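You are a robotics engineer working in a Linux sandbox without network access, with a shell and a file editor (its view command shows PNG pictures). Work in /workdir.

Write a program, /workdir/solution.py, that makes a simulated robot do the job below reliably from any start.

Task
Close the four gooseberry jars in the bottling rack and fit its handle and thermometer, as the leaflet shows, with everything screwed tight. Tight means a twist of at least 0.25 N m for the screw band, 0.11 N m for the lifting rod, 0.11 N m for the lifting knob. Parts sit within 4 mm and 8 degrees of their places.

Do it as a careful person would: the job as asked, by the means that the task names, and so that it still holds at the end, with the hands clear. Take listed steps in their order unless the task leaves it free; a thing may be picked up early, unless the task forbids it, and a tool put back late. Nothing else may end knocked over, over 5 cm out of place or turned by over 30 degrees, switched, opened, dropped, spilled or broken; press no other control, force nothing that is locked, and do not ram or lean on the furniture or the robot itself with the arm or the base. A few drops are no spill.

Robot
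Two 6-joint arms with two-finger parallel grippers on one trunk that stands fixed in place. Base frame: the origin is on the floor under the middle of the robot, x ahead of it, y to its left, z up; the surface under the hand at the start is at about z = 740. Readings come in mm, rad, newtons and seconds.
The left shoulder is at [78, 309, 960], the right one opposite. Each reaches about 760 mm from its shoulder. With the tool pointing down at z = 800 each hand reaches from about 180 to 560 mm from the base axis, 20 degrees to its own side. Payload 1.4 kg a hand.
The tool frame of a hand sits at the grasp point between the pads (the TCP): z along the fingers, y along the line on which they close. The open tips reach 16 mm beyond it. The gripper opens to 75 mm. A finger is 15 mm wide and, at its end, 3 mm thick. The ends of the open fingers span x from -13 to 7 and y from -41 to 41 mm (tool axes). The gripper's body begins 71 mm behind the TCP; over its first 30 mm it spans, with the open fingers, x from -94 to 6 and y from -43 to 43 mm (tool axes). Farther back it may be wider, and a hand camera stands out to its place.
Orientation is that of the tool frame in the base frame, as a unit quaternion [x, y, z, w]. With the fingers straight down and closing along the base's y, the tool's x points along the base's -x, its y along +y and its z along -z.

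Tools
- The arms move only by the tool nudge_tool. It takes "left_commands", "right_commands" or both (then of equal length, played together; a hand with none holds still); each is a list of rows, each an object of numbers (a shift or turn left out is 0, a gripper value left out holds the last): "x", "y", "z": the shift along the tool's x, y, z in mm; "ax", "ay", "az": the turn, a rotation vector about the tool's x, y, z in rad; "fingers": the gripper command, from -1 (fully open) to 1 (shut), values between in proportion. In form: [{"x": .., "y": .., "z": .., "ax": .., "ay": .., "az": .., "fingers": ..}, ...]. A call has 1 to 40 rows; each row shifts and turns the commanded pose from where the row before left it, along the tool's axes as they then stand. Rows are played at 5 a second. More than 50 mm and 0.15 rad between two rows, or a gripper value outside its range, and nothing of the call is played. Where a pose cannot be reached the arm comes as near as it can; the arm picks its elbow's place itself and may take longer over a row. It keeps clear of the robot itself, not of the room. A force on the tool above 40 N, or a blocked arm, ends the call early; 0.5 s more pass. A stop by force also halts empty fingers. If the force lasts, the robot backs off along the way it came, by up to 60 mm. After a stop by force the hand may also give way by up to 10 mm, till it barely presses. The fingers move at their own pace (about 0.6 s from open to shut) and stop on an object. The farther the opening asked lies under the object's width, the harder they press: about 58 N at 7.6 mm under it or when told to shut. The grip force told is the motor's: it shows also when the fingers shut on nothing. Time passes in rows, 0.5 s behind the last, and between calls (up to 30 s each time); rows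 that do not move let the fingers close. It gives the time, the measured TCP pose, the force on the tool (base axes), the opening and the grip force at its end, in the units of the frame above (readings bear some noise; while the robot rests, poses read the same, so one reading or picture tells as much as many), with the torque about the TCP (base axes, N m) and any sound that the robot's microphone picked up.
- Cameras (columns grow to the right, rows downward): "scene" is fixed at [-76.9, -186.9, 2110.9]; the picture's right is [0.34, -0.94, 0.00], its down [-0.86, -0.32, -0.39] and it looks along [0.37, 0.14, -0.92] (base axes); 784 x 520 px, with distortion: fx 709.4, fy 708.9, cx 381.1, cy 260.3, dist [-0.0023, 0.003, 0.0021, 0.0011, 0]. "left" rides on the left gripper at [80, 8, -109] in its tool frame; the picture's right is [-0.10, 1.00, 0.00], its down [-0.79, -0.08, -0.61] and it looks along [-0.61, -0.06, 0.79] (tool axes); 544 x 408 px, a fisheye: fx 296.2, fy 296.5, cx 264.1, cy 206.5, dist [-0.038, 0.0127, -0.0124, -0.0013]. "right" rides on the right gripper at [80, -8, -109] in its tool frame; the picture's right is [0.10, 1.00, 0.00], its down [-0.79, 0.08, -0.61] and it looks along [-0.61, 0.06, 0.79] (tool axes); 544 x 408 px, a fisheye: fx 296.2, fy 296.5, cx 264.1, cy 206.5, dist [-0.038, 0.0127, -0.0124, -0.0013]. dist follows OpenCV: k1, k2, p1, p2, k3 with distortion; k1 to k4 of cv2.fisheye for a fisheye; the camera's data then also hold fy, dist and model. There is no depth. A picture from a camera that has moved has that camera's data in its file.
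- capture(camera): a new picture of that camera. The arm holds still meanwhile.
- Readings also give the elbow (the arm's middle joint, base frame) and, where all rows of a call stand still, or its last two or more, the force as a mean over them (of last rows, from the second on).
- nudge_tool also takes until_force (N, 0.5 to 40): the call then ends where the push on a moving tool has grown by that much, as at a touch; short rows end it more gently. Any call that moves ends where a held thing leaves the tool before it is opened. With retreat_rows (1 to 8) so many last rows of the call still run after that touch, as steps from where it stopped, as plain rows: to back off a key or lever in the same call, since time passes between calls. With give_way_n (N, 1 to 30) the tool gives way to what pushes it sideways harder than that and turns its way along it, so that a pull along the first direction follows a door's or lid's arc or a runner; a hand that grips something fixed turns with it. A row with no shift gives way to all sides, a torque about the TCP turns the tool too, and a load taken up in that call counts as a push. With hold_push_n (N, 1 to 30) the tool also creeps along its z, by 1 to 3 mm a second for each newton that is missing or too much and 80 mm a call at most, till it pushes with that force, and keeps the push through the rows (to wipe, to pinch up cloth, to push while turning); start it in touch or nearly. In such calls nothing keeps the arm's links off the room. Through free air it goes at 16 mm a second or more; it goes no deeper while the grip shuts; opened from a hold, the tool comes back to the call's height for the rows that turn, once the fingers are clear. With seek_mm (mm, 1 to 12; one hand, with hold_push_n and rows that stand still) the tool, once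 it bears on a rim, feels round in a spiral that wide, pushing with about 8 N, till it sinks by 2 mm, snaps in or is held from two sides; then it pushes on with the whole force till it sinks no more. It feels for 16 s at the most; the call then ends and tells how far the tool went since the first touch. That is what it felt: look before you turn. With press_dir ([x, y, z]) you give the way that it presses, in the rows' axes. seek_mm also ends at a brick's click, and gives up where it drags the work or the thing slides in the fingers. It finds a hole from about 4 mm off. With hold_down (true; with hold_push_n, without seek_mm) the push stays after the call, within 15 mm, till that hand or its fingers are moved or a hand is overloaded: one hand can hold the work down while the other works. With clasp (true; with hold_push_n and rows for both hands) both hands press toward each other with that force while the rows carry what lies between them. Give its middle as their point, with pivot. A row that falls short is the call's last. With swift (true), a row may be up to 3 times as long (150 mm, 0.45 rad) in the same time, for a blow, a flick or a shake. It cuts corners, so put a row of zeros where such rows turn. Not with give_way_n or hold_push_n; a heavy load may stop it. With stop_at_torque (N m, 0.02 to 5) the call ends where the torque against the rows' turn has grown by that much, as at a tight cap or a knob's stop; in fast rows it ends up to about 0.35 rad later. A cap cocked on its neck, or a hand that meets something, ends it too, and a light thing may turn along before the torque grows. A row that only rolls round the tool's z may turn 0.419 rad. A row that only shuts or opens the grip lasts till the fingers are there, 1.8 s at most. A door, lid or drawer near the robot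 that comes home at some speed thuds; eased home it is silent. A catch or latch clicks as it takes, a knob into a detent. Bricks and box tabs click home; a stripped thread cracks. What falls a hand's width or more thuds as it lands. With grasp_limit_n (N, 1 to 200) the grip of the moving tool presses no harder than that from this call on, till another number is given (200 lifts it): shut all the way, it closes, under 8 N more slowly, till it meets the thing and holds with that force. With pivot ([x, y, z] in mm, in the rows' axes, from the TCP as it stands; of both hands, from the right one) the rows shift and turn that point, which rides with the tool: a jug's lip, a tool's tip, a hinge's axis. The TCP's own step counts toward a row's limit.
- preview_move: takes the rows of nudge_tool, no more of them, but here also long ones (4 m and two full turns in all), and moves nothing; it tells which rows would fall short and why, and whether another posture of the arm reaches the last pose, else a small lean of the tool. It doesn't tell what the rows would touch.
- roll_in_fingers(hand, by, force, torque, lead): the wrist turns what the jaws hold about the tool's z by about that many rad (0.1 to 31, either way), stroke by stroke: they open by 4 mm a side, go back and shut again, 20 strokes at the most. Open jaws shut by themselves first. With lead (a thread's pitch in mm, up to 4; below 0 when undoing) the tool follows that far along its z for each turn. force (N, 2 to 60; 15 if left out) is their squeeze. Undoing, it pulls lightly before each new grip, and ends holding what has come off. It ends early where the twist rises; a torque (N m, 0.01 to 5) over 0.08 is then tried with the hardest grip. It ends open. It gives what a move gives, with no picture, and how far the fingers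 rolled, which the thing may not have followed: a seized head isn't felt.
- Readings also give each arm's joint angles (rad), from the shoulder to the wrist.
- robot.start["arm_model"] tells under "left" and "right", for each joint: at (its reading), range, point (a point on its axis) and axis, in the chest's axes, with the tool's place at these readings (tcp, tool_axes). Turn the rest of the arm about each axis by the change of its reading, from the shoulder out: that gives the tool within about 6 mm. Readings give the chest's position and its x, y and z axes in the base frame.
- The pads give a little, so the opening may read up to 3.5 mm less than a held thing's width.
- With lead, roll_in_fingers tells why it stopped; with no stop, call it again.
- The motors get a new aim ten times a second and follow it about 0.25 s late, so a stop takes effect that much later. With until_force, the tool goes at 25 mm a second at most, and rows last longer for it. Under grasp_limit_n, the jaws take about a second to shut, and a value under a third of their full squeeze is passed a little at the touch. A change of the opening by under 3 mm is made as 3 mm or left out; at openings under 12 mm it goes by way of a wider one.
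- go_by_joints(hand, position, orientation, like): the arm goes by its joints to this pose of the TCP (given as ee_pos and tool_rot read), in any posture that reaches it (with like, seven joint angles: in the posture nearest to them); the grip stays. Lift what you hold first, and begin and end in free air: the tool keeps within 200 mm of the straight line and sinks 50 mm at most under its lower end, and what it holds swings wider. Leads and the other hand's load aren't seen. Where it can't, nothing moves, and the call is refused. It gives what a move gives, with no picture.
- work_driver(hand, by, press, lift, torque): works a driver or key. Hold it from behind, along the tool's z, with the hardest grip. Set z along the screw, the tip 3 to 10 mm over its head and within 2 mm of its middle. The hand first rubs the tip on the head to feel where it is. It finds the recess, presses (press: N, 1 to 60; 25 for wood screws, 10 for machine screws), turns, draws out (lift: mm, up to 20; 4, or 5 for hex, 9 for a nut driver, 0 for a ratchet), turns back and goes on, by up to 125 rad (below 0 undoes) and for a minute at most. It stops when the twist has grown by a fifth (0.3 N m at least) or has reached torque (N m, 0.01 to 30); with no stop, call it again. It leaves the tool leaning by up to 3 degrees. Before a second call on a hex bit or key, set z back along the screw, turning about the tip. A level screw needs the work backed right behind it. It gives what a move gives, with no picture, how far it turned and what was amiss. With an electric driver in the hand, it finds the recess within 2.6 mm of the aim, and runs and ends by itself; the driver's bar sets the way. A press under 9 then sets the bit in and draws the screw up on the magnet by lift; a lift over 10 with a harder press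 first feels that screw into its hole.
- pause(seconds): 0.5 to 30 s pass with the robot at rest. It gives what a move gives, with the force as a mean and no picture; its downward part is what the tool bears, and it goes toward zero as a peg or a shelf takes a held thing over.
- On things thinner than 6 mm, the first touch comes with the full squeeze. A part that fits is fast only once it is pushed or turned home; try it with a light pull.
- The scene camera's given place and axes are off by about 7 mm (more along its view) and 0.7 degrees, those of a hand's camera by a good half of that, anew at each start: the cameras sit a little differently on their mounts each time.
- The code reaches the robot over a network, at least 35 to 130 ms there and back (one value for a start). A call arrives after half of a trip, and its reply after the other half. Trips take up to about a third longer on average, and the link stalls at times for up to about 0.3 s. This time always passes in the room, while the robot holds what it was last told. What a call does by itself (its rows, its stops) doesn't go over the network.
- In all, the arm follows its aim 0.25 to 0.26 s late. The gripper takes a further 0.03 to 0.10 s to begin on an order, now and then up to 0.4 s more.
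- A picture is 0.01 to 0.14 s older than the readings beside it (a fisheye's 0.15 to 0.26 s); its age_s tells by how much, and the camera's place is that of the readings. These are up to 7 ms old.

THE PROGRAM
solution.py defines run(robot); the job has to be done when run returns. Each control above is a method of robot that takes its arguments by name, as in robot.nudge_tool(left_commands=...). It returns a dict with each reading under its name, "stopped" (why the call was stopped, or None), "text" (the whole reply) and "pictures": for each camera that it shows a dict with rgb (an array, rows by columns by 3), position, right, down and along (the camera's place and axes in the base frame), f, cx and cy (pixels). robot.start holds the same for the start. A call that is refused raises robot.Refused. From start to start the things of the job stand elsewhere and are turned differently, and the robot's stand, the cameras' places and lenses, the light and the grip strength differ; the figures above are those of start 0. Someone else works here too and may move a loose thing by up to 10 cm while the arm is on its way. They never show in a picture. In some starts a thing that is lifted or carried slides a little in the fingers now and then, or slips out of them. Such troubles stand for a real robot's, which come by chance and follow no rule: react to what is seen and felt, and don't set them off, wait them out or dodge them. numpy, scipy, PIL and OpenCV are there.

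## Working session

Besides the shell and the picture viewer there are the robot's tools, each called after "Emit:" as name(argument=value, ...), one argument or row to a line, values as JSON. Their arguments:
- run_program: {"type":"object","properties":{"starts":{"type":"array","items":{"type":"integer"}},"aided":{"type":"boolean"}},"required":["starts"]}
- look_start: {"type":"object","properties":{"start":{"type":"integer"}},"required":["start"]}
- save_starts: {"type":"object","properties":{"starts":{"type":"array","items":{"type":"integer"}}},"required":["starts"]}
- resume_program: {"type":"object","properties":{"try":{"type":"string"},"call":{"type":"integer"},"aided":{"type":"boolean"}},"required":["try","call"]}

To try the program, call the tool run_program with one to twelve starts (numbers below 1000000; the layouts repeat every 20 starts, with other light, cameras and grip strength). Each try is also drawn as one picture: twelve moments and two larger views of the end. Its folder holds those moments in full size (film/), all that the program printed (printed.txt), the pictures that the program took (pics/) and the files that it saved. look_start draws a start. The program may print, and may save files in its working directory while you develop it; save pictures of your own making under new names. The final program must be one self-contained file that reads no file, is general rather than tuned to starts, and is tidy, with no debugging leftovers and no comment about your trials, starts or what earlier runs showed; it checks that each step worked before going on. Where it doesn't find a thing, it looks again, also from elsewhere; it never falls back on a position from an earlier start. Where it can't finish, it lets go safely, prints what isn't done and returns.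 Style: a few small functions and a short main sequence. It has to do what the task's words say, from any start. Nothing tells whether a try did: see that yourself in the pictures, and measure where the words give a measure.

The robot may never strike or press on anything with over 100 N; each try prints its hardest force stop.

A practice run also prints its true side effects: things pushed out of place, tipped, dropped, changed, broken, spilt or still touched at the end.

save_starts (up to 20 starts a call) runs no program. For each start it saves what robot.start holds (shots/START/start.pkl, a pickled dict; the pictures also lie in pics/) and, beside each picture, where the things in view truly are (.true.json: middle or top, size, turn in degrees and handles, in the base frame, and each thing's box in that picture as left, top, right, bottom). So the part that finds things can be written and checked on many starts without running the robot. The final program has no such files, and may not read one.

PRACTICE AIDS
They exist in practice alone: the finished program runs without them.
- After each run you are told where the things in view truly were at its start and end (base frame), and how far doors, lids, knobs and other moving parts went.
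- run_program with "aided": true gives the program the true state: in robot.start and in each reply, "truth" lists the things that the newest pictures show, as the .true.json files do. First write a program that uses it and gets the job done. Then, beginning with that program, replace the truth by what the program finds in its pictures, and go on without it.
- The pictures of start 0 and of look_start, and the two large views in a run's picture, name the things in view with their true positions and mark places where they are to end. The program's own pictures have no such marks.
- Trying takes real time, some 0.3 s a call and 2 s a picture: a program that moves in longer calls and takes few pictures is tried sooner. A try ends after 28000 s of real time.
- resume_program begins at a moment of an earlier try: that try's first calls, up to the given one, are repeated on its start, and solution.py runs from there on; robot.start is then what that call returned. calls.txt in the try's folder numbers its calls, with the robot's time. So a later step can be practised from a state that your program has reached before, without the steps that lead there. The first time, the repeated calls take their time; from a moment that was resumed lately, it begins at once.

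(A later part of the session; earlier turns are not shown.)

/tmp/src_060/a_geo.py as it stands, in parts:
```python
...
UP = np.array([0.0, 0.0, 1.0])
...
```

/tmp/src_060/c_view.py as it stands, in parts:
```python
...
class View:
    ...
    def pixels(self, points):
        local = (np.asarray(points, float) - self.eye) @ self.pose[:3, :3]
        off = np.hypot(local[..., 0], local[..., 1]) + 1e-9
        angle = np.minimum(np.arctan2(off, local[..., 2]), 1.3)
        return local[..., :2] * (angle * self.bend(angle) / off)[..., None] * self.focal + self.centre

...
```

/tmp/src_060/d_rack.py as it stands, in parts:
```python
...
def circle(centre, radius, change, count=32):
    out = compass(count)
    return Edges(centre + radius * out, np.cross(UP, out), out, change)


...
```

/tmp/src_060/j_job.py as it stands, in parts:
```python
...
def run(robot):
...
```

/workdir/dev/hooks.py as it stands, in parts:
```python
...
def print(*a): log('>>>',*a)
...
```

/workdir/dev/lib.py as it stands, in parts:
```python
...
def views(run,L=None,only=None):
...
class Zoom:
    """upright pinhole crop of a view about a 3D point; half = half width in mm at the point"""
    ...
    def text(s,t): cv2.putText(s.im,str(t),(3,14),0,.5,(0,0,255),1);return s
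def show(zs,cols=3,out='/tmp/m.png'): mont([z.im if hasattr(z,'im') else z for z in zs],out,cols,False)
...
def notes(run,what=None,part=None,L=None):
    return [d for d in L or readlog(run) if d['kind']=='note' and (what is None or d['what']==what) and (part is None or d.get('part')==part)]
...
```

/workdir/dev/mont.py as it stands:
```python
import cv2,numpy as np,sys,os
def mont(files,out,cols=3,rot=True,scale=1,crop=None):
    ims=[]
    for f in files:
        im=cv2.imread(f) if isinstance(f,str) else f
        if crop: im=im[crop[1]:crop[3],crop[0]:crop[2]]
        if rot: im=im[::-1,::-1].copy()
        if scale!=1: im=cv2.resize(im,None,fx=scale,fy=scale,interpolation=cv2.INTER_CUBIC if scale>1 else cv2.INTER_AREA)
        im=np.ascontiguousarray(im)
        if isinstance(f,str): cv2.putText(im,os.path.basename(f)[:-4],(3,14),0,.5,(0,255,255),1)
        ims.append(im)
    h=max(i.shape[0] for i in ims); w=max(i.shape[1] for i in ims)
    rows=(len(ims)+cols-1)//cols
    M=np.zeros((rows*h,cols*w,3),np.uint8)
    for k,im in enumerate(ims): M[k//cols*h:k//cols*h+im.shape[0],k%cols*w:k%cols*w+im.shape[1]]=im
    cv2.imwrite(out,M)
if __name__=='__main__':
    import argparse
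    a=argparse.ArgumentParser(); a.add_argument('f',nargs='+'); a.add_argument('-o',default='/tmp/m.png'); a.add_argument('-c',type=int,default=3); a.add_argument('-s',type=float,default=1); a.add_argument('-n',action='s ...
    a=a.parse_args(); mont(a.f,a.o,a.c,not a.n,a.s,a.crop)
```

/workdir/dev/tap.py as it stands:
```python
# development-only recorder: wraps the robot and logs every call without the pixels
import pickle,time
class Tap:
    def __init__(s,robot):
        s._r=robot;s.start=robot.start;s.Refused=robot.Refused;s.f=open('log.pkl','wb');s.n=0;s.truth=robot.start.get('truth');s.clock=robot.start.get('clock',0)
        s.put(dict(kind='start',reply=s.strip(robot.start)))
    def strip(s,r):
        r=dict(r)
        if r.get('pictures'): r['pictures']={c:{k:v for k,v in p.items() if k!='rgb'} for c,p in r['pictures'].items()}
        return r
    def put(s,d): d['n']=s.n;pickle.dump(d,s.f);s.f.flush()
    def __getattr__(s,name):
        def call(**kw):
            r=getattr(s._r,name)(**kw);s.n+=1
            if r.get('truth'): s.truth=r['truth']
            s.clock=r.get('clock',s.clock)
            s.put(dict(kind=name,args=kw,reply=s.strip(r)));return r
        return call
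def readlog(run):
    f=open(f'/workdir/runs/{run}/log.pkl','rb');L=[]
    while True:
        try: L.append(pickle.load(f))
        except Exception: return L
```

```bash
cd /workdir; for r in runs/059* runs/060*; do echo -n "${r:5:3} ${r##*start}: "; awk '/== rod/{p=1} /== knob/{p=0} p&&/aim|press|stroke /' $r/trace.txt | sed -E 's/ +/ /g; s/from \[[^]]*\] //; s/F \[.*//; s/share.*//; s/aim \[[^]]*\]/aim/; s/press -?[0-9]+ to//' | cut -d' ' -f4- | head -7 | tr '\n' ' '; echo; done
```

```text
059 20: aim [ 1.7 -2.8 0.4]   [-0.1 -0.7 5.3]   [ 1.6 -1.5 5. ]   [ 1.3 -0.5 5.2]   [ 0.8 -0.2 4.7]   [ 0.8 -1.2 4.8]   [0.2 0.3 4.5]  
059 22: [-1.2 0.5 -0.1]  [1.6 0.6 8.9]  [-0. -0.3 2.9]  r pitch 5 n 24 
059 26: aim [-0.2 -0.5 -0.1]   [-0.6 -1.3 9.1]   [-1.6 -1.1 9.4]   [1.8 0.4 3.7]  stroke l pitch 5 n 25 
059 27: aim [-0.2 0. -0.5]   [-0.9 0.3 6.6]   [-3.2 1.7 6.7]   [-0.3 -0.3 7. ]   [-1.4 1. 0.5]   [-1.5 1.1 0.1]  stroke l pitch 20 n 18 
059 30: aim [ 0.4 0.8 -0.2]   [-3.9 2. 6.1]   [-2.9 3.3 5.6]   [-3. 2.8 5.9]   [-2.8 3.3 5.6]   [-4.2 4.4 5.8]   [-2.9 2.6 5.7]  
059 31: [ 0.9 0.8 -0.1]  [ 0.9 -1.1 7.3]  [ 0.9 -0.6 1.5]  [ 0.8 -0.7 0.8]  r pitch 25 n 18 
059 34: [-1.1 0.6 -0.1]  [-3.5 -0.7 1.4]  [-3.7 -0.8 1. ]  [1.8 1.3 7.8]  [2.2 1. 7.7]  [-1.7 -1.2 -2. ]  [-2.1 -1.1 -4.3]  
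059 35: [-0.4 0.7 -0.2]  [-1.6 1.8 5.2]  [ 1.3 -0.4 0.1]  [ 1. -0.8 -0.4]  l pitch 25 n 18 
059 36: aim [-0.8 0.4 -0.2]   [2.1 0.4 7.9]   [-0.9 -0.5 1.8]   [-0.9 -0.6 1.7]  stroke r pitch 5 n 24 
059 53: [ 0.7 1.8 -0.2]  [ 2.8 -2. 7.4]  [ 0.5 -0.1 1.3]  [ 0.5 -0.1 1. ]  r pitch 10 n 22 
060 20: aim [ 1.4 -2.3 -0.7]   [ 0.7 -0.6 5.6]   [ 3.2 -0.9 5.1]   [ 1.4 -1.1 3.4]   [ 1.1 -1.5 5.5]   [ 1.1 -1.2 4.1]   [-0.1 -0.2 4.7]  
060 21: aim [2.3 0.7 0. ]   [0.8 0. 8.3]   [0.7 0.1 8.6]  [ 0.4 -1.1 8.7]  [0.1 1.3 8.6]  [-0.3 0.8 9.1]  [-2.1 0.7 2.6]  
060 22: [-0.8 -1.4 0.3]  [5.3 1.6 8.9]  [3.6 2.6 9.3]  [-0.1 0.1 -1.9]  [-0.2 0.1 -2.1]  r pitch 5 n 24 
060 23: aim [-0.7 -0. 0.3]   [4.2 1.9 8.7]   [-0.8 -0.6 2.2]  stroke r pitch 10 n 20 
060 28: aim [ 0.8 0.7 -1.4]   [ 4.3 -3.7 6.5]   [ 1.1 -2. 7.3]   [-0.5 1.1 -2.1]   [-0.2 0.6 -2.2]  stroke r pitch 5 n 25 
060 32: [-0.9 1.3 0.2]  [-2.2 0.2 7.2]  [ 0.5 -0.3 1.2]  [ 0.5 -0.2 0.9]  r pitch 0 n 25 
060 34: aim [-1.7 0.8 -0.5]   [-1.2 0.1 -1.9]   [-0.6 -0.3 -3.3]  stroke r pitch 15 n 20 
060 37: aim [ 0.3 1.2 -1.2]   [-1.5 0.7 7.3]   [ 0.4 -1.3 1.3]   [ 0.4 -1.3 1.2]  stroke l pitch 5 n 24 
060 39: aim [ 0.5 0.2 -0.5]   [-0.3 1.1 5.5]   [ 0.7 -0.5 -0.6]   [ 0.6 -0.5 -0.5]  stroke l pitch 10 n 20 
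060 53: aim [ 1.5 1. -0.7]   [ 1.2 -0.8 7.7]   [ 2.6 -1.2 7.3]   [ 0.5 -2.2 7.2]   [ 1.8 -1.9 7.3]   [ 0.4 -0.1 1.8]   [ 0.8 -0.5 0.5]  
```

```bash
cd /workdir; cat > /tmp/c.py <<'E'
from lib import *
np.set_printoptions(precision=1)
Z=[]
for run,a,b in(('060_start28',843,853),('060_start34',897,906),('060_start53',998,1008)):
    L=readlog(run);print(run)
    for d in L:
        if a<=d['n']<=b and d['kind']=='nudge_tool':
            s='left' if 'left_commands' in d['args'] else 'right';r=d['reply']
            print(' ',d['n'],s[0],len(d['args'][s+'_commands']),np.array(r[s+'_ee_pos']),'F',np.array(r[s+'_contact_force']),'w',r[s+'_gripper_width'],'el',r[s+'_joint angles'][3],r['clock'],[l for l in r['text'].split('\n') if 'sound' in l])
    N=[n for n in notes(run,L=L) if n['what']=='aim' and n['part']=='rod'][0];P=N['pose'][:3,3]
    V=views(run,L,lambda d:N['n']<=d['n']<=b+8)
    Z+=[Zoom(v,P+50*UP,110,400).text(f'{run[-2:]} {v.n}') for v in [V[0],V[1],V[3],V[4]]]
show(Z,4)
E
dev/py /tmp/c.py
```

```text
060_start28
  843 l 5 [426.1 -93.7 871.5] F [-0.7  1.  -1.6] w 19.0 el 1.049 1452.4 []
  844 l 2 [426.8 -93.9 871.6] F [-0.2  1.5 -1. ] w 19.0 el 1.049 1453.4 []
  845 l 3 [428.3 -95.8 874.5] F [-0.5 -0.2 -0.4] w 38.0 el 1.045 1454.6 []
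  846 l 2 [430.7 -98.4 893.9] F [ 0.7  0.4 -0.9] w 38.0 el 1.004 1455.5 []
  847 l 4 [431.5 -98.6 939.6] F [0.2 0.4 0.7] w 38.0 el 0.871 1456.9 []
  848 l 21 [235.4 480.6 973.2] F [1.5 1.6 0.2] w 38.0 el 1.799 1461.9 []
  849 r 23 [432.1 -92.5 913.1] F [-1.3 -0.8 -0.2] w 38.5 el 1.244 1467.1 []
060_start34
  897 r 4 [ 533.5 -168.7  880.8] F [ 0.4 -0.1 -0.7] w 19.2 el 1.759 1517.9 []
  898 r 2 [ 534.4 -169.3  879.6] F [-1.8  0.3 -0.2] w 19.2 el 1.756 1518.9 []
  899 r 3 [ 536.5 -168.6  881. ] F [ 0.1 -0.4  0.4] w 38.1 el 1.756 1520.2 []
  900 r 2 [ 540.  -167.6  896.8] F [ 0.6 -0.6 -0.6] w 38.1 el 1.731 1521.2 []
  901 r 4 [ 543.2 -167.6  935.7] F [ 0.1 -0.2 -1.4] w 38.1 el 1.656 1522.6 []
  902 r 18 [ 541.6 -161.7  924.2] F [-0.8  0.   0.8] w 38.1 el 0.885 1527.1 []
060_start53
  998 l 5 [452.8 -65.  882.1] F [ 0.3 -0.2 -1.4] w 19.3 el 1.089 1664.1 []
  999 l 3 [453.3 -65.2 880.9] F [ 0.  -0.7 -1. ] w 19.3 el 1.093 1665.3 []
  1000 l 3 [454.9 -66.4 884. ] F [-0.3  0.2 -1.3] w 38.4 el 1.084 1666.5 []
  1001 l 2 [458.1 -68.9 900.7] F [-0.9 -0.6 -0.9] w 38.4 el 1.031 1667.5 []
  1002 l 4 [461.7 -72.  943.5] F [-0.4  1.1 -1.6] w 38.4 el 0.874 1668.9 []
  1003 l 21 [228.7 486.  977.8] F [ 0.9 -0.7 -0.1] w 38.4 el 1.815 1673.9 []
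  1004 r 23 [451.3 -58.1 919.7] F [-1.6 -0.7 -0.5] w 38.4 el 1.03 1679.1 []
```

View /tmp/m.png

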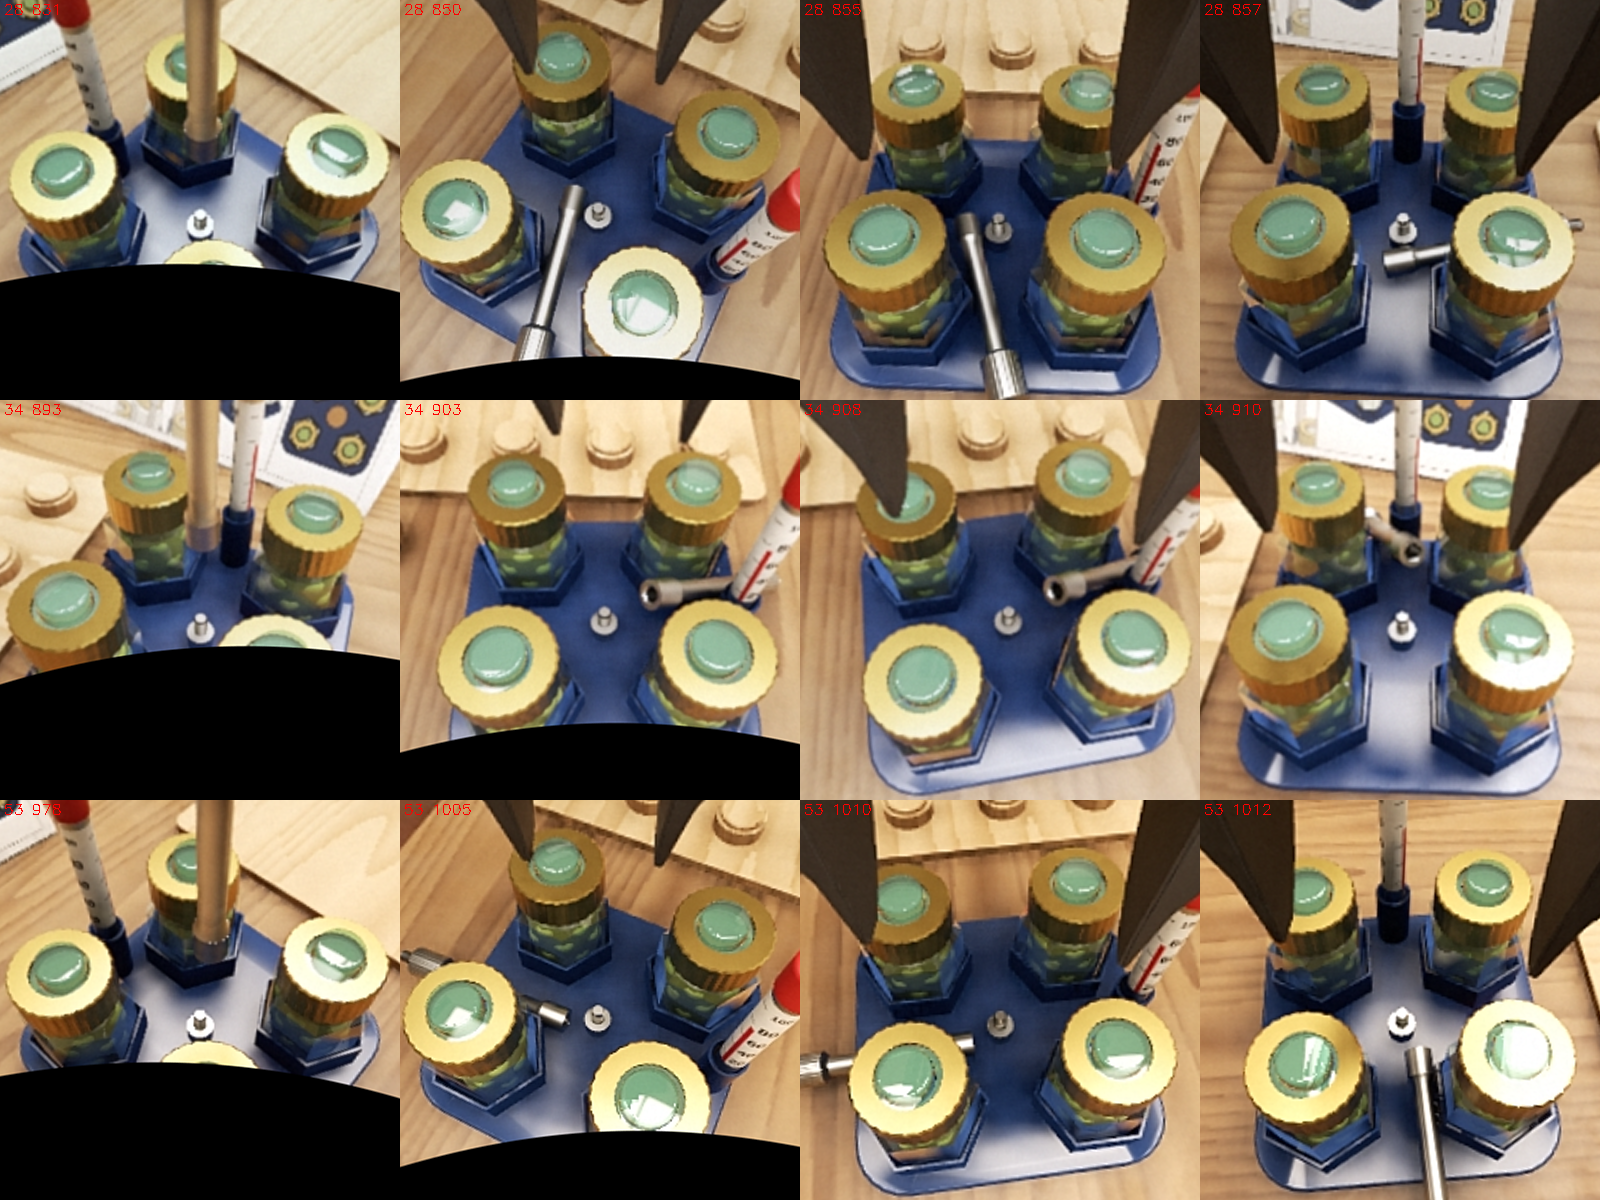

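```bash
cd /workdir; awk '$1>=573 && $1<=760' runs/060_start22/trace.txt | sed -E 's/ +/ /g; s/np.float64//g' | cut -c1-190 | grep -v "refine" | head -50
```

```text
 573 1013 STOCK lid(563,317,0)
 577 1024 inspect lid l [564.7 319. 739.9] lean 0.0 yaw 0 moved [1.4 1.8 0.3] score 0.33 elbow 1.06 1.03 truth[567.0, 315.0, 751.0]740.0 y156.0 t0
 577 1024 leg l hold 0 cost 2.6 to [ 438.1 -218. 813. ]
 586 1035 at l pitch 40 [-1.4 0.4 -1.9][-0. 0.4 0. ] F [-1.7 0.3 0.1]
 588 1037 load w 23.2 pad [-1.1 0. 10.4] [0.3 0. 0.1][ 0. -0. -0.] share 0.30 truth[567.0, 316.0, 751.0]740.0 y157.0 t0
 592 1048 load w 23.2 pad [ 1.1 0.2 13.2] [2.3 0.2 2.8][-0.1 0.3 0. ] share 0.43 truth[433.0, -223.0, 855.0]844.0 y103.0 t1
 592 1048 rack [ 4.1 -0.7 0.3][-0. 0. 0.3] share 1.00 count 32
 592 1048 aim [ 441.8 -219. 812.3] [ 3.7 -1. -0.7] share 0.81
 596 1053 press 0 from [-0.4 -0.1 10. ] to [ 2.4 -2.4 8.8] F [ 0.2 -1.4 1. ] w 23.2
 600 1058 press 0 from [-1.1 1.3 9.4] to [-0.1 -0.2 1.5] F [ 0.3 -0.6 1.5] w 23.0
 601 1059 press -3 from [-0.1 -0.2 1.5] to [-0.4 -0.2 1.6] F [ 0.3 0.1 -0.3] w 23.0
 605 1063 seated 0.34 [-0.8 -0.7 0.6] truth[439.0, -220.0, 824.0]813.0 y103.0 t0
 605 1063 == lid cpu 266
 609 1073 inspect lid l [512.6 146.8 747.1] lean 2.8 yaw -0 moved [ 1.9 0.3 -2.5] score 0.39 elbow 1.27 1.58 truth[513.0, 145.0, 761.0]750.0 y95.0 t0
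 609 1073 leg l hold 0 cost 3.8 to [ 452.2 -124.5 813. ]
 618 1086 at l pitch 25 [11.6 -5.4 12.5][-1.3 -2.6 0. ] F [ 1.8 0.7 13.4]
 619 1089 let go w 0.0
 622 1093 >>> Trying again: the fingers did not get the lid.
 626 1100 inspect lid l [514.4 145.6 745.3] lean 0.6 yaw 0 moved [ 2.2 -1.4 -1.7] score 0.41 elbow 1.26 1.58 truth[513.0, 145.0, 761.0]750.0 y95.0 t0
 626 1100 leg l hold 0 cost 2.7 to [ 452.2 -124.5 813. ]
 635 1116 at l pitch 25 [-4.5 2.5 -9.8][0. 0.7 0.7] F [0.4 0.6 4.5]
 636 1117 let go w 32.3
 639 1121 >>> Trying again: the fingers did not get the lid.
 643 1129 inspect lid l [506.3 149.5 746.4] lean 0.2 yaw 0 moved [-8. 3.4 1.2] score 0.43 elbow 1.26 1.57 truth[506.0, 148.0, 761.0]750.0 y87.0 t0
 643 1129 leg l hold 0 cost 4.1 to [ 452.2 -124.5 813. ]
 652 1144 at l pitch 15 [ 1.5 -2.9 3. ][-0.9 -0.4 0.1] F [ 3.2 -0.8 6.9]
 653 1146 let go w 28.0
 656 1150 >>> Trying again: the fingers did not get the lid.
 660 1160 inspect lid l [493.3 154.6 746.9] lean 1.0 yaw 12 moved [-13.7 5.9 1.1] score 0.44 elbow 1.30 1.60 truth[493.0, 152.0, 761.0]750.0 y88.0 t0
 660 1160 leg l hold 0 cost 4.6 to [ 452.2 -124.5 813. ]
 666 1168 at l pitch 50 [-0.4 0.2 -0.3][0.3 0.2 0.2] F [-0.5 0.1 0.8]
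 667 1169 let go w 34.2
 670 1172 >>> Trying again: the fingers did not get the lid.
 674 1178 inspect lid l [491.4 153.8 749.3] lean 0.0 yaw -0 moved [-2.4 -0.5 2.8] score 0.39 elbow 1.65 1.83 truth[492.0, 151.0, 761.0]750.0 y86.0 t0
 674 1178 leg l hold 0 cost 4.7 to [ 452.2 -124.5 813. ]
 683 1193 at l pitch 15 [-0.1 -0.1 -0.4][-0.3 0. -0.1] F [-0.4 0.5 -0.1]
 685 1195 load w 22.9 pad [ 0.6 0.1 11.5] [0.1 0.1 0.2][-0. -0.2 -0. ] share 0.66 truth[490.0, 152.0, 761.0]750.0 y88.0 t0
 689 1203 load w 22.9 pad [ 0.7 0.1 11.6] [ 0.1 -0. 0. ][ 0. -0.1 0. ] share 0.56 truth[438.0, -116.0, 855.0]843.0 y87.0 t1
 689 1203 rack [1.9 0.9 0.1][ 0. -0. -0.] share 0.35 count 29
 691 1207 load w 22.9 pad [ 0.7 -0. 11.8] [ 0. -0.1 0.2][0. 0. 0.] share 0.74 truth[346.0, -163.0, 879.0]853.0 y14.0 t45
 693 1212 load w 22.9 pad [ 0.5 0. 11.7] [-0.2 0.1 -0.1][-0. 0.1 -0. ] share 0.66 truth[511.0, 29.0, 878.0]851.0 y-70.0 t55
 693 1212 RACK found [ 5.2 -2.7 0. ][ 0. 0. -0.1] [(0.65), (0.35), (0.22), (0.19)]
 693 1212 >>> Trying again: the lid cannot be put down as it is held.
 696 1218 load w 22.9 pad [ 0.5 -0. 11.7] [-0. -0. 0.][-0. -0.2 -0. ] share 0.83 truth[379.0, 138.0, 791.0]780.0 y-62.0 t1
 699 1222 press -5 from [-1.1 0.1 6.6] to [-2. 1. -1.] F [0.6 0. 2.7] w 22.9
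 702 1226 PUT DOWN lid [377.9 141.1 761.1] lean 1
 707 1239 inspect lid r [374.5 140.5 755.4] lean 3.2 yaw 0 moved [-2.8 -0.8 6.3] score 0.36 elbow 1.15 1.40 truth[377.0, 140.0, 761.0]750.0 y-61.0 t0
 707 1239 leg r hold 0 cost 0.5 to [ 457.5 -127.2 813. ]
 714 1247 at r pitch 20 [0.5 0.9 0.4][ 0.1 -0. 0.1] F [-0.5 1.1 0.4]
 716 1249 load w 22.9 pad [ 1.7 -0.3 12.1] [-1. -0.3 -0.4][ 0. 0.1 -0. ] share 0.52 truth[378.0, 140.0, 761.0]750.0 y-59.0 t0
```

```bash
cd /workdir; head -1 runs/060_start22/trace.txt | cut -c1-500;  grep -E ">>>|==|STOCK|RACK|FAIL" runs/060_start22/trace.txt | awk '$1>702' | sed -E 's/ +/ /g; s/np.float64//g; s/Trying again: //' | cut -c1-130 | head -32; cat > /tmp/c.py <<'E'
from lib import *
np.set_printoptions(precision=1)
run='060_start22';L=readlog(run)
for d in L:
    if 609<=d['n']<=636 and d['kind']=='nudge_tool':
        s='left' if 'left_commands' in d['args'] else 'right';r=d['reply']
        print(' ',d['n'],s[0],len(d['args'][s+'_commands']),np.array(r[s+'_ee_pos']),'F',np.array(r[s+'_contact_force']),'w',r[s+'_gripper_width'],np.array(r[s+'_joint angles']).round(2).tolist())
V=views(run,L,lambda d:605<d['n']<=665)
show([cv2.putText(np.ascontiguousarray(v.raw[...,::-1]),str(v.n),(5,20),0,.7,(0,0,255),2) for v in V[:9]],3)
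E
dev/py /tmp/c.py
```

```text
  66   134 rack [ 491.9 -178.3] -8.6 cpu 78 rin(459,-13,0) rin(384,-13,0) rin(534,-13,0) rin(609,-13,0) lid(459,62,0) lid(534,62,0) lid(530,223,0) lid(510,147,0) ban(624,-465,0) ban(545,-470,0) ban(466,-474,0) ban(386,-479,0) jar(567,-545,0) jar(595,-270,93) jar(370,-575,0) jar(388,-349,0) the(607,137,0) rod(459,137,0) kno(332,-114,0)
 724 1261 RACK found [-5.5 4.3 0. ][0. 0. 0.1] [(0.34), (0.95), (0.32), (0.31)]
 736 1275 == band cpu 282
 793 1376 == band cpu 286
 862 1489 == band cpu 290
 919 1588 == band cpu 293
 994 1709 == thermometer cpu 295
1034 1769 == rod cpu 297
1075 1831 >>> the rod does not seem to sit right.
1079 1837 RACK found [0. 0. 0.][0. 0. 0.] [(0.35), (0.93), (0.92), (0.3)]
1083 1843 inspect FAIL rod [ 490.8 -178.1 879.3] [0.0, array([ 489.5, -182.6, 746.5]), 9] 
1083 1843 >>> the rod is not where it was.
1117 1881 STOCK rod(196,-683,6)
1121 1891 inspect FAIL rod [ 195.6 -683.4 874.6] [0.0, array([ 184.1, -693.2, 780.9]), 6] 
1121 1891 >>> the rod is not where it was.
1155 1930 STOCK rod(650,-220,13)
1159 1941 inspect FAIL rod [ 649.8 -219.5 869.1] [0.06, array([ 695.1, -224.5, 764.4]), 20] 
1159 1941 >>> the rod is not where it was.
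1193 1980 STOCK rod(527,168,5)
1197 1992 inspect FAIL rod [527. 167.6 871.1] [0.0, array([543.4, 168.1, 763.7]), 2] 
1197 1992 >>> the rod is not where it was.
1231 2033 STOCK rod(314,483,4)
1236 2043 inspect FAIL rod [313.6 482.6 856.7] [0.0, array([311.9, 479. , 757.4]), 7] 
1236 2043 >>> the rod is not where it was.
1269 2079 STOCK rod(382,-120,7)
1273 2090 inspect FAIL rod [ 382.4 -119.8 842.8] [0.0, array([ 405. , -133.4, 754.7]), 13] 
1273 2090 >>> the rod is not where it was.
1307 2130 STOCK rod(476,485,19)
1312 2141 inspect FAIL rod [475.8 485.2 866.6] [0.04, array([459.3, 487.8, 737.7]), 5] 
1312 2141 >>> the rod is not where it was.
1345 2177 STOCK rod(505,58,9)
1349 2189 inspect FAIL rod [505. 58.2 876.5] [0.0, array([496.2, 60.9, 771.8]), 8] 
1349 2189 >>> the rod is not where it was.
  610 l 20 [506.  136.5 819.6] F [ 0.  -0.7  0.4] w 37.0 [0.37, 0.59, 0.0, 1.78, 0.2, 1.67, 0.2]
  612 l 1 [508.9 136.9 817.1] F [-1.6  0.1  1.1] w 37.0 [0.36, 0.61, 0.0, 1.76, 0.2, 1.66, 0.2]
  613 l 4 [509.9 138.4 805.3] F [-0.8  0.7  1.2] w 37.0 [0.36, 0.64, 0.0, 1.76, 0.18, 1.66, 0.21]
  614 l 3 [516.3 136.7 805.5] F [-4.2  1.1  4.2] w 37.0 [0.36, 0.65, 0.0, 1.76, 0.16, 1.66, 0.21]
  615 l 4 [518.8 134.5 805.1] F [-0.5  0.5  6.9] w 37.0 [0.36, 0.65, 0.0, 1.76, 0.14, 1.66, 0.21]
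  616 l 2 [518.6 132.6 804.5] F [ 2.8 -0.8  8.6] w 37.0 [0.36, 0.65, 0.0, 1.76, 0.14, 1.66, 0.21]
  617 l 2 [518.9 132.1 803.3] F [ 0.8  0.4 10.4] w 37.0 [0.36, 0.66, 0.0, 1.75, 0.15, 1.66, 0.21]
  618 l 2 [519.4 131.1 803. ] F [ 1.8  0.7 13.4] w 37.0 [0.36, 0.66, 0.0, 1.75, 0.14, 1.66, 0.21]
  619 l 2 [520.1 131.  803.5] F [ 1.  -0.3 13.3] w 0.0 [0.37, 0.66, 0.0, 1.75, 0.13, 1.67, 0.21]
  620 l 3 [520.7 130.9 804.4] F [-0.5  0.6  8.4] w 37.0 [0.37, 0.66, 0.0, 1.75, 0.13, 1.67, 0.21]
  621 l 2 [513.5 131.8 805.3] F [-0.7  0.7  5. ] w 37.0 [0.37, 0.65, 0.0, 1.74, 0.18, 1.67, 0.21]
  622 l 4 [492.2 140.7 804.7] F [-0.2  0.2 -1.6] w 37.0 [0.37, 0.64, 0.0, 1.72, 0.32, 1.68, 0.2]
  623 l 5 [491.3 147.2 813.2] F [-0.6 -0.5 -0.1] w 75.0 [0.35, 0.85, 0.0, 1.26, 0.85, 1.59, 0.0]
  625 l 21 [487.4 196.4 827.9] F [ 1.7 -0.2  0.6] w 75.0 [0.15, 0.65, 0.0, 1.58, 0.73, 1.09, -1.2]
  627 l 29 [501.1 136.7 809.9] F [ 1.3 -0.9 10. ] w 37.0 [0.4, 0.71, 0.0, 1.57, 0.51, 1.88, 0.72]
  629 l 1 [503.5 136.9 809.9] F [ 1.1 -0.6 10.2] w 37.0 [0.4, 0.7, 0.0, 1.58, 0.49, 1.88, 0.72]
  630 l 4 [507.1 135.2 809.9] F [-1.7  0.4 12. ] w 37.1 [0.4, 0.7, 0.0, 1.59, 0.46, 1.87, 0.72]
  631 l 4 [515.6 132.4 809.7] F [-3.9  2.  15.4] w 37.0 [0.39, 0.71, 0.0, 1.59, 0.42, 1.87, 0.73]
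  632 l 5 [517.7 132.2 809.2] F [-4.8  0.1 22.4] w 37.0 [0.39, 0.71, 0.0, 1.59, 0.4, 1.87, 0.73]
  633 l 2 [518.5 131.4 809.4] F [-5.9  0.2 23.7] w 37.0 [0.39, 0.7, 0.0, 1.6, 0.39, 1.87, 0.73]
  634 l 2 [507.7 135.8 775.2] F [ 0.2 -0.8  9.5] w 37.0 [0.39, 0.77, 0.0, 1.62, 0.36, 1.86, 0.74]
  635 l 2 [506.  135.5 776.1] F [0.4 0.6 4.5] w 37.0 [0.4, 0.77, 0.0, 1.62, 0.37, 1.87, 0.75]
  636 l 2 [506.8 135.8 776.4] F [ 0.  -0.3  6.3] w 32.3 [0.4, 0.77, 0.0, 1.62, 0.37, 1.88, 0.75]
```

View /tmp/m.png

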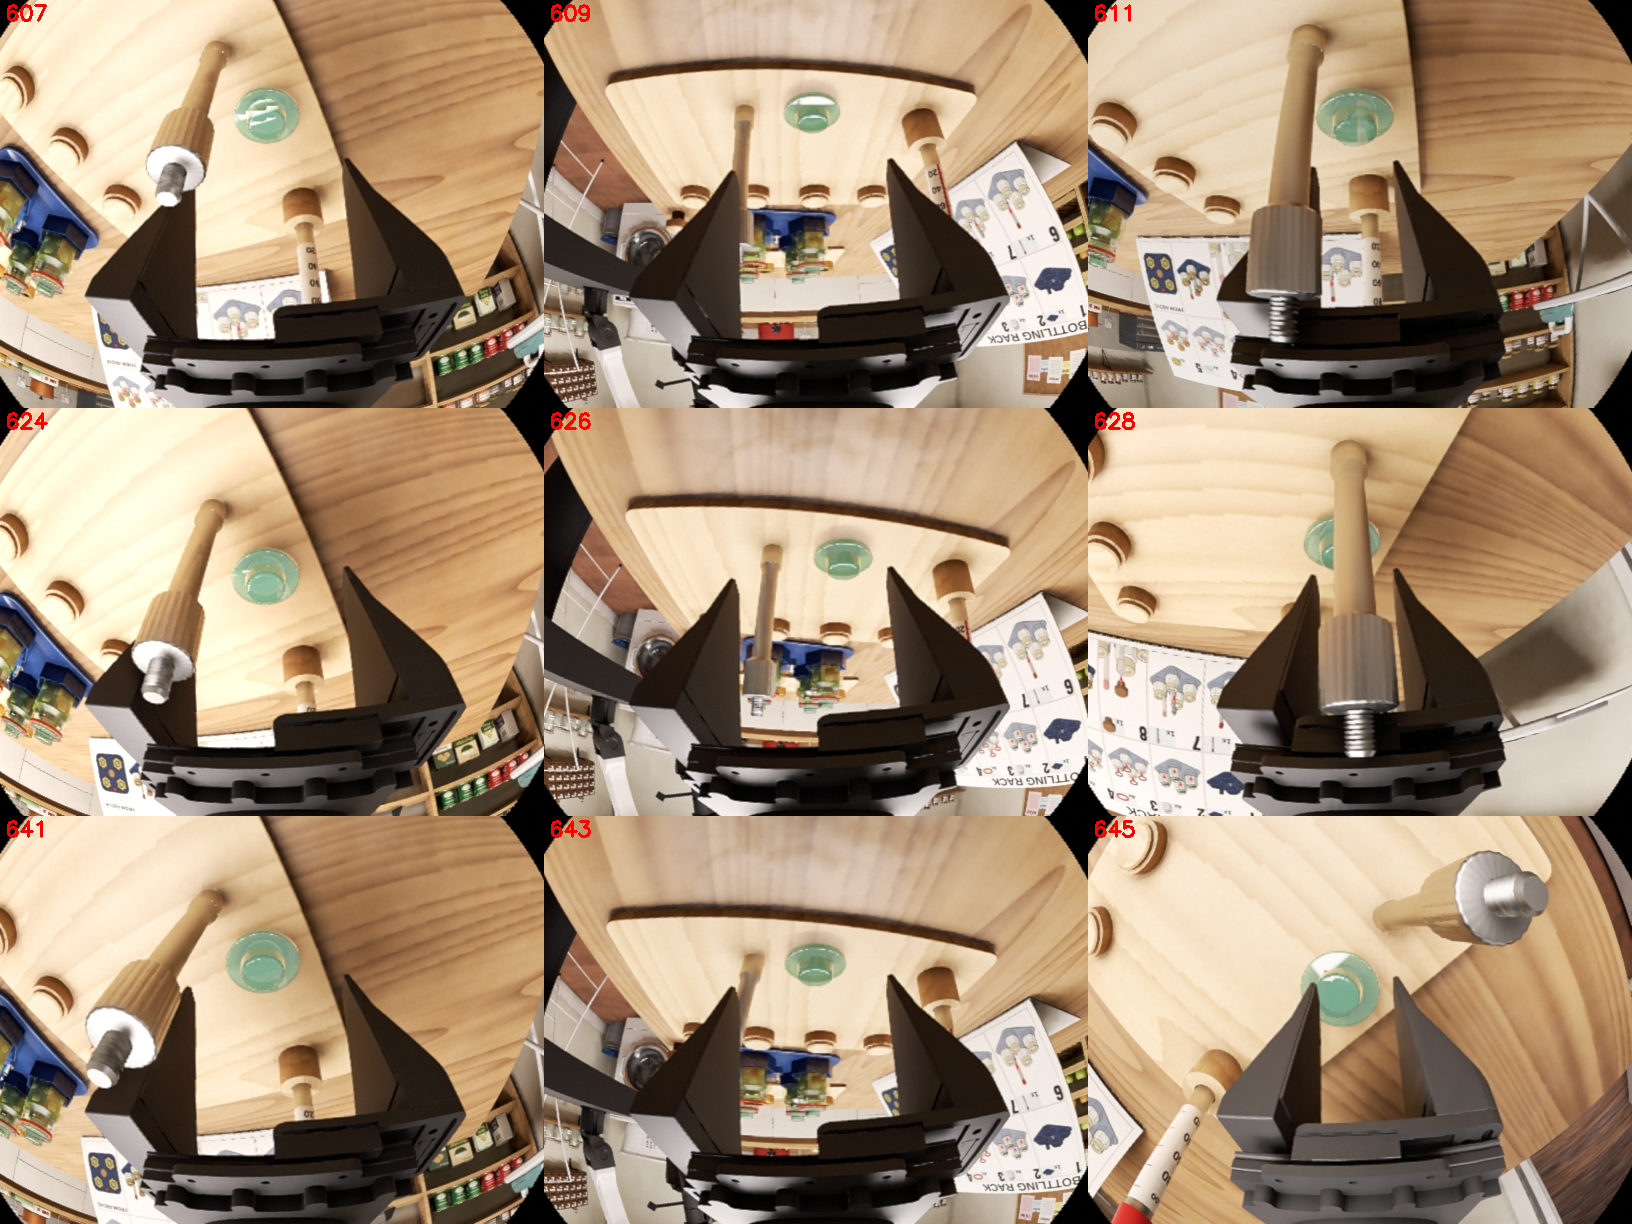

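```bash
cd /workdir; for r in runs/060*; do grep -B9 "did not get the ring\|ring has slipped" $r/trace.txt | grep -E "inspect|leg|refine|at [lr]|let go|>>>|!" | sed -E 's/ +/ /g; s/np.float64//g; s/Trying again: //; s/\[-?0\. -?0\. -?0\.\]//; s/yaw [-0-9]+ //; s/to \[.*//' | cut -d' ' -f2,4- | cut -c1-150 | sed "s/^/${r##*start} /" | tail -14; done | grep -v "leg\|>>>" | head -70
```

```text
20 310 inspect ring l [361.1 89.7 761.8] lean 0.0 moved [-0.6 0.2 0.5] score 0.49 elbow 1.46 1.69 truth[360.0, 85.0, 764.0]762.0 y-90.0 t0
20 312 refine [ 0.3 0.1 -0.8] score 0.30 share 0.70 truth[360.0, 85.0, 764.0]762.0 y-90.0 t0
20 312 refine [ 0.2 0.4 -0.1] score 0.33 share 0.97 truth[360.0, 85.0, 764.0]762.0 y-90.0 t0
20 316 at l pitch 36 [ 0.4 -0.3 0.5][-0.1 0. -0.1] F [-0.5 1.1 3.1]
20 318 let go w 0.0
20 396 inspect ring l [436.5 90. 761.1] lean 0.0 moved [-0.1 0.2 -0. ] score 0.54 elbow 1.29 1.28 truth[435.0, 85.0, 764.0]762.0 y-90.0 t0
20 398 refine [ 0.1 -0.1 -0.4] score 0.32 share 0.89 truth[435.0, 85.0, 764.0]762.0 y-90.0 t0
20 398 refine [-0.3 0.2 0. ] score 0.33 share 0.95 truth[435.0, 85.0, 764.0]762.0 y-90.0 t0
20 405 at l pitch 36 [ 1. -0.5 -0.3][-0.1 -0.2 0.2] F [-0.6 -0.8 -0.1]
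20 409 ! left stopped in row 2 (left hand): the held thing left the tool; the commanded pose is now the measured one [] [] [435.2 122.2 798.5]
21 311 inspect ring l [437.7 133.3 762.4] lean 0.0 moved [ 0.3 -1.6 0.3] score 0.5 elbow 1.52 1.27 truth[435.0, 135.0, 764.0]762.0 y-90.0 t0
21 313 refine [-0.1 0.3 0.1] score 0.32 share 0.80 truth[435.0, 135.0, 764.0]762.0 y-90.0 t0
21 313 refine [ 0.2 -0.1 -0.2] score 0.32 share 0.88 truth[435.0, 135.0, 764.0]762.0 y-90.0 t0
21 317 at l pitch 35 [0. 0. 0.1][-0.1 0.1 -0.1] F [-1.1 -0.5 0.1]
21 321 ! left stopped in row 2 (left hand): the held thing left the tool; the commanded pose is now the measured one [] [] [433. 161.7 799.2]
23 176 inspect ring l [336.2 33.9 763. ] lean 0.0 moved [ 0.3 -1.3 1.6] score 0.45 elbow 1.73 1.52 truth[335.0, 35.0, 764.0]762.0 y-90.0 t0
23 179 refine [-1.7 2.3 0.6][ 0. -0. -0.] score 0.34 share 0.70 truth[335.0, 35.0, 764.0]762.0 y-90.0 t0
23 179 refine [ 0. -0.2 0.2][ 0. 0. -0.] score 0.35 share 0.74 truth[335.0, 35.0, 764.0]762.0 y-90.0 t0
23 184 at r pitch 35 [0.5 0.1 0.1][0.2 0. 0.2] F [0.8 0.6 2.1]
23 186 let go w 0.0
32 369 refine [-0. 0. 0.3] score 0.34 share 0.91 truth[432.0, 123.0, 764.0]762.0 y-94.0 t0
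32 369 refine [ 0.2 -0.1 -0.1] score 0.33 share 0.92 truth[432.0, 123.0, 764.0]762.0 y-94.0 t0
32 373 at l pitch 35 [ 0. -0.5 -0.3][-0.1 0.1 0.4] F [ 0. -0.1 -0.8]
32 375 let go w 0.0
32 512 let go w 43.9
32 521 inspect ring l [283.5 136.3 761.8] lean 0.0 moved [ 1.3 -2.3 0.8] score 0.51 elbow 2.10 2.27 truth[283.0, 133.0, 764.0]762.0 y-94.0 t0
32 523 refine [-0. 0.1 -0.7] score 0.31 share 0.65 truth[283.0, 133.0, 764.0]762.0 y-94.0 t0
32 523 refine [-0.4 0.4 -0.1] score 0.31 share 0.98 truth[283.0, 133.0, 764.0]762.0 y-94.0 t0
32 529 at l pitch 35 [ 0.5 -0.2 -0.1][-0.2 -0. 0.1] F [-0.4 -0.1 0.5]
32 531 let go w 0.0
34 234 let go w 43.2
34 242 inspect ring r [458.8 -17.1 763.8] lean 0.0 moved [-2.4 -0.1 3. ] score 0.51 elbow 0.95 0.97 truth[460.0, -14.0, 764.0]762.0 y-90.0 t0
34 244 refine [-0.4 0.1 0.6] score 0.28 share 0.85 truth[460.0, -14.0, 764.0]762.0 y-90.0 t0
34 244 refine [-0.3 -0. -0.2] score 0.31 share 0.85 truth[460.0, -14.0, 764.0]762.0 y-90.0 t0
34 249 at r pitch 35 [0.9 0. 0.3][-0.1 -0. 0. ] F [-2. -0.9 0.1]
34 251 let go w 0.8
37 417 let go w 43.5
37 426 inspect ring l [285.9 185.1 762.2] lean 0.0 moved [ 1.5 -2.5 0.1] score 0.56 elbow 2.19 2.34 truth[285.0, 184.0, 764.0]762.0 y-90.0 t0
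37 428 refine [ 0.2 0.1 -0.3] score 0.28 share 0.83 truth[285.0, 184.0, 764.0]762.0 y-90.0 t0
37 428 refine [0.2 0.2 0. ] score 0.29 share 0.95 truth[285.0, 184.0, 764.0]762.0 y-90.0 t0
37 432 at l pitch 35 [-0.2 -0.2 -0.1][-0.1 0.2 0.2] F [ 1.1 -0.4 0.1]
37 434 let go w 0.0
39 337 refine [ 0.3 0.1 -0.1] score 0.29 share 0.66 truth[410.0, 235.0, 764.0]762.0 y-90.0 t0
39 337 refine [0.3 0.2 0.2] score 0.31 share 0.93 truth[410.0, 235.0, 764.0]762.0 y-90.0 t0
39 341 at l pitch 35 [ 0.1 -0.5 -0.7][-0.1 0.1 -0.1] F [0.4 0.4 2. ]
39 343 let go w 0.0
39 408 let go w 43.3
39 416 inspect ring l [483.7 235. 761.8] lean 0.0 moved [-0.4 0.5 0.4] score 0.57 elbow 1.19 1.48 truth[485.0, 235.0, 764.0]762.0 y-90.0 t0
39 418 refine [-0.1 -0. -0.1][ 0. -0. -0.] score 0.34 share 0.81 truth[485.0, 235.0, 764.0]762.0 y-90.0 t0
39 418 refine [-0.5 -0.3 -0.1] score 0.34 share 0.93 truth[485.0, 235.0, 764.0]762.0 y-90.0 t0
39 422 at l pitch 35 [-0.2 -0.8 -0.4][-0.2 0. -0.1] F [-0.8 0.5 0.6]
39 424 let go w 0.0
```

```bash
cd /workdir; awk '$1>=268 && $1<=300' runs/060_start39/trace.txt | sed -E 's/ +/ /g; s/np.float64//g' | cut -c1-170; cat > /tmp/c.py <<'E'
from lib import *
np.set_printoptions(precision=1)
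run='060_start39';L=readlog(run)
for d in L:
    if 276<=d['n']<=285 and d['kind']=='nudge_tool':
        s='left' if 'left_commands' in d['args'] else 'right';r=d['reply']
        print(' ',d['n'],s[0],len(d['args'][s+'_commands']),np.array(r[s+'_ee_pos']),'F',np.array(r[s+'_contact_force']),'w',r[s+'_gripper_width'],r[s+'_grasp_force'])
E
dev/py /tmp/c.py; grep -h -B7 "did not get the ring" runs/05[5-9]*/trace.txt runs/060*/trace.txt | grep -c "let go"; grep -h "leg .* hold [12] " runs/060*/trace.txt | wc -l
```

```text
 268 516 PUT DOWN ring [299.3 162.3 747.1] lean 1
 272 522 inspect ring l [299.4 165.9 740.7] lean 0.0 yaw 0 moved [ 0.1 3.7 -4.3] score 0.53 elbow 2.29 2.14 truth[301.0, 166.0, 742.0]740.0 y-73.0 t0
 272 522 leg l hold 0 cost 1.5 to [512.8 10. 818. ]
 274 526 refine [-0.1 0.1 0.4][-0. 0. -0.] score 0.40 share 0.74 truth[301.0, 166.0, 742.0]740.0 y-73.0 t0
 274 526 refine [-0.1 0.1 0.1][-0. -0. -0.] score 0.40 share 0.80 truth[301.0, 166.0, 742.0]740.0 y-73.0 t0
 282 534 ! left stopped in row 3 (left hand): the force on the tool passed its limit at 41 N (the readings are from after the stop); the commanded pose is now the measure
 282 534 at l pitch 20 [-0.8 2.6 11.2][0.9 0.5 0.5] F [-0.5 -0.2 2.7]
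 283 536 let go w 0.0
 286 540 >>> Trying again: the fingers did not get the ring.
 290 546 inspect ring l [300.7 165. 741. ] lean 0.0 yaw -0 moved [ 1.5 -1.1 -0.2] score 0.6 elbow 2.35 2.21 truth[301.0, 166.0, 742.0]740.0 y-73.0 t0
 290 546 leg l hold 0 cost 1.6 to [512.8 10. 818. ]
 292 552 refine [-0.1 0.1 0.2][-0. -0. -0.] score 0.25 share 0.65 truth[301.0, 166.0, 742.0]740.0 y-73.0 t0
 292 552 refine [-0.8 1.1 -0.3][-0. -0. -0.] score 0.31 share 0.70 truth[301.0, 166.0, 742.0]740.0 y-73.0 t0
 300 560 at l pitch 20 [-0.2 0.4 1.5][ 0.3 -0.2 -0. ] F [-4. 2.2 11.8]
  276 l 3 [306.8 182.7 773.4] F [0.1 0.1 1.4] w 21.8 0.1
  277 l 2 [306.8 182.8 770.6] F [-1.2  1.2  8.9] w 21.8 0.0
  278 l 3 [306.6 182.3 769.7] F [-5.6  1.6 17.3] w 21.8 0.0
  279 l 2 [306.2 181.9 769. ] F [-7.   3.2 27.2] w 21.8 0.0
  280 l 2 [306.2 183.3 767.5] F [-8.5  3.7 30.3] w 21.5 0.1
  281 l 2 [305.3 183.6 766.4] F [-9.2  3.  33.3] w 21.5 0.0
  282 l 3 [305.8 183.3 770.4] F [-0.5 -0.2  2.7] w 21.8 0.0
  283 l 2 [306.6 184.3 770.6] F [-3.1  1.9  7.2] w 0.0 22.8
  284 l 3 [305.9 182.7 768.9] F [-6.8  2.7 27.2] w 10.7 0.0
  285 l 2 [306.2 182.3 770.1] F [-2.7  1.5 12. ] w 11.1 0.1
19
53
```

```bash
cd /workdir; cat > /tmp/c.py <<'E'
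from lib import *
run='060_start39';L=readlog(run)
V=views(run,L,lambda d:268<d['n']<=292)
S=notes(run,'state',L=L)[0]['spots'];ims=[]
for v in [V[0],V[2],V[-1]]:
    im=np.ascontiguousarray(v.raw[...,::-1])
    for p in v.pixels(S): cv2.circle(im,tuple(np.int32(p).tolist()),2,(0,0,255),-1)
    ims.append(im)
show(ims,3)
E
dev/py /tmp/c.py
```

```text
(no output)
```

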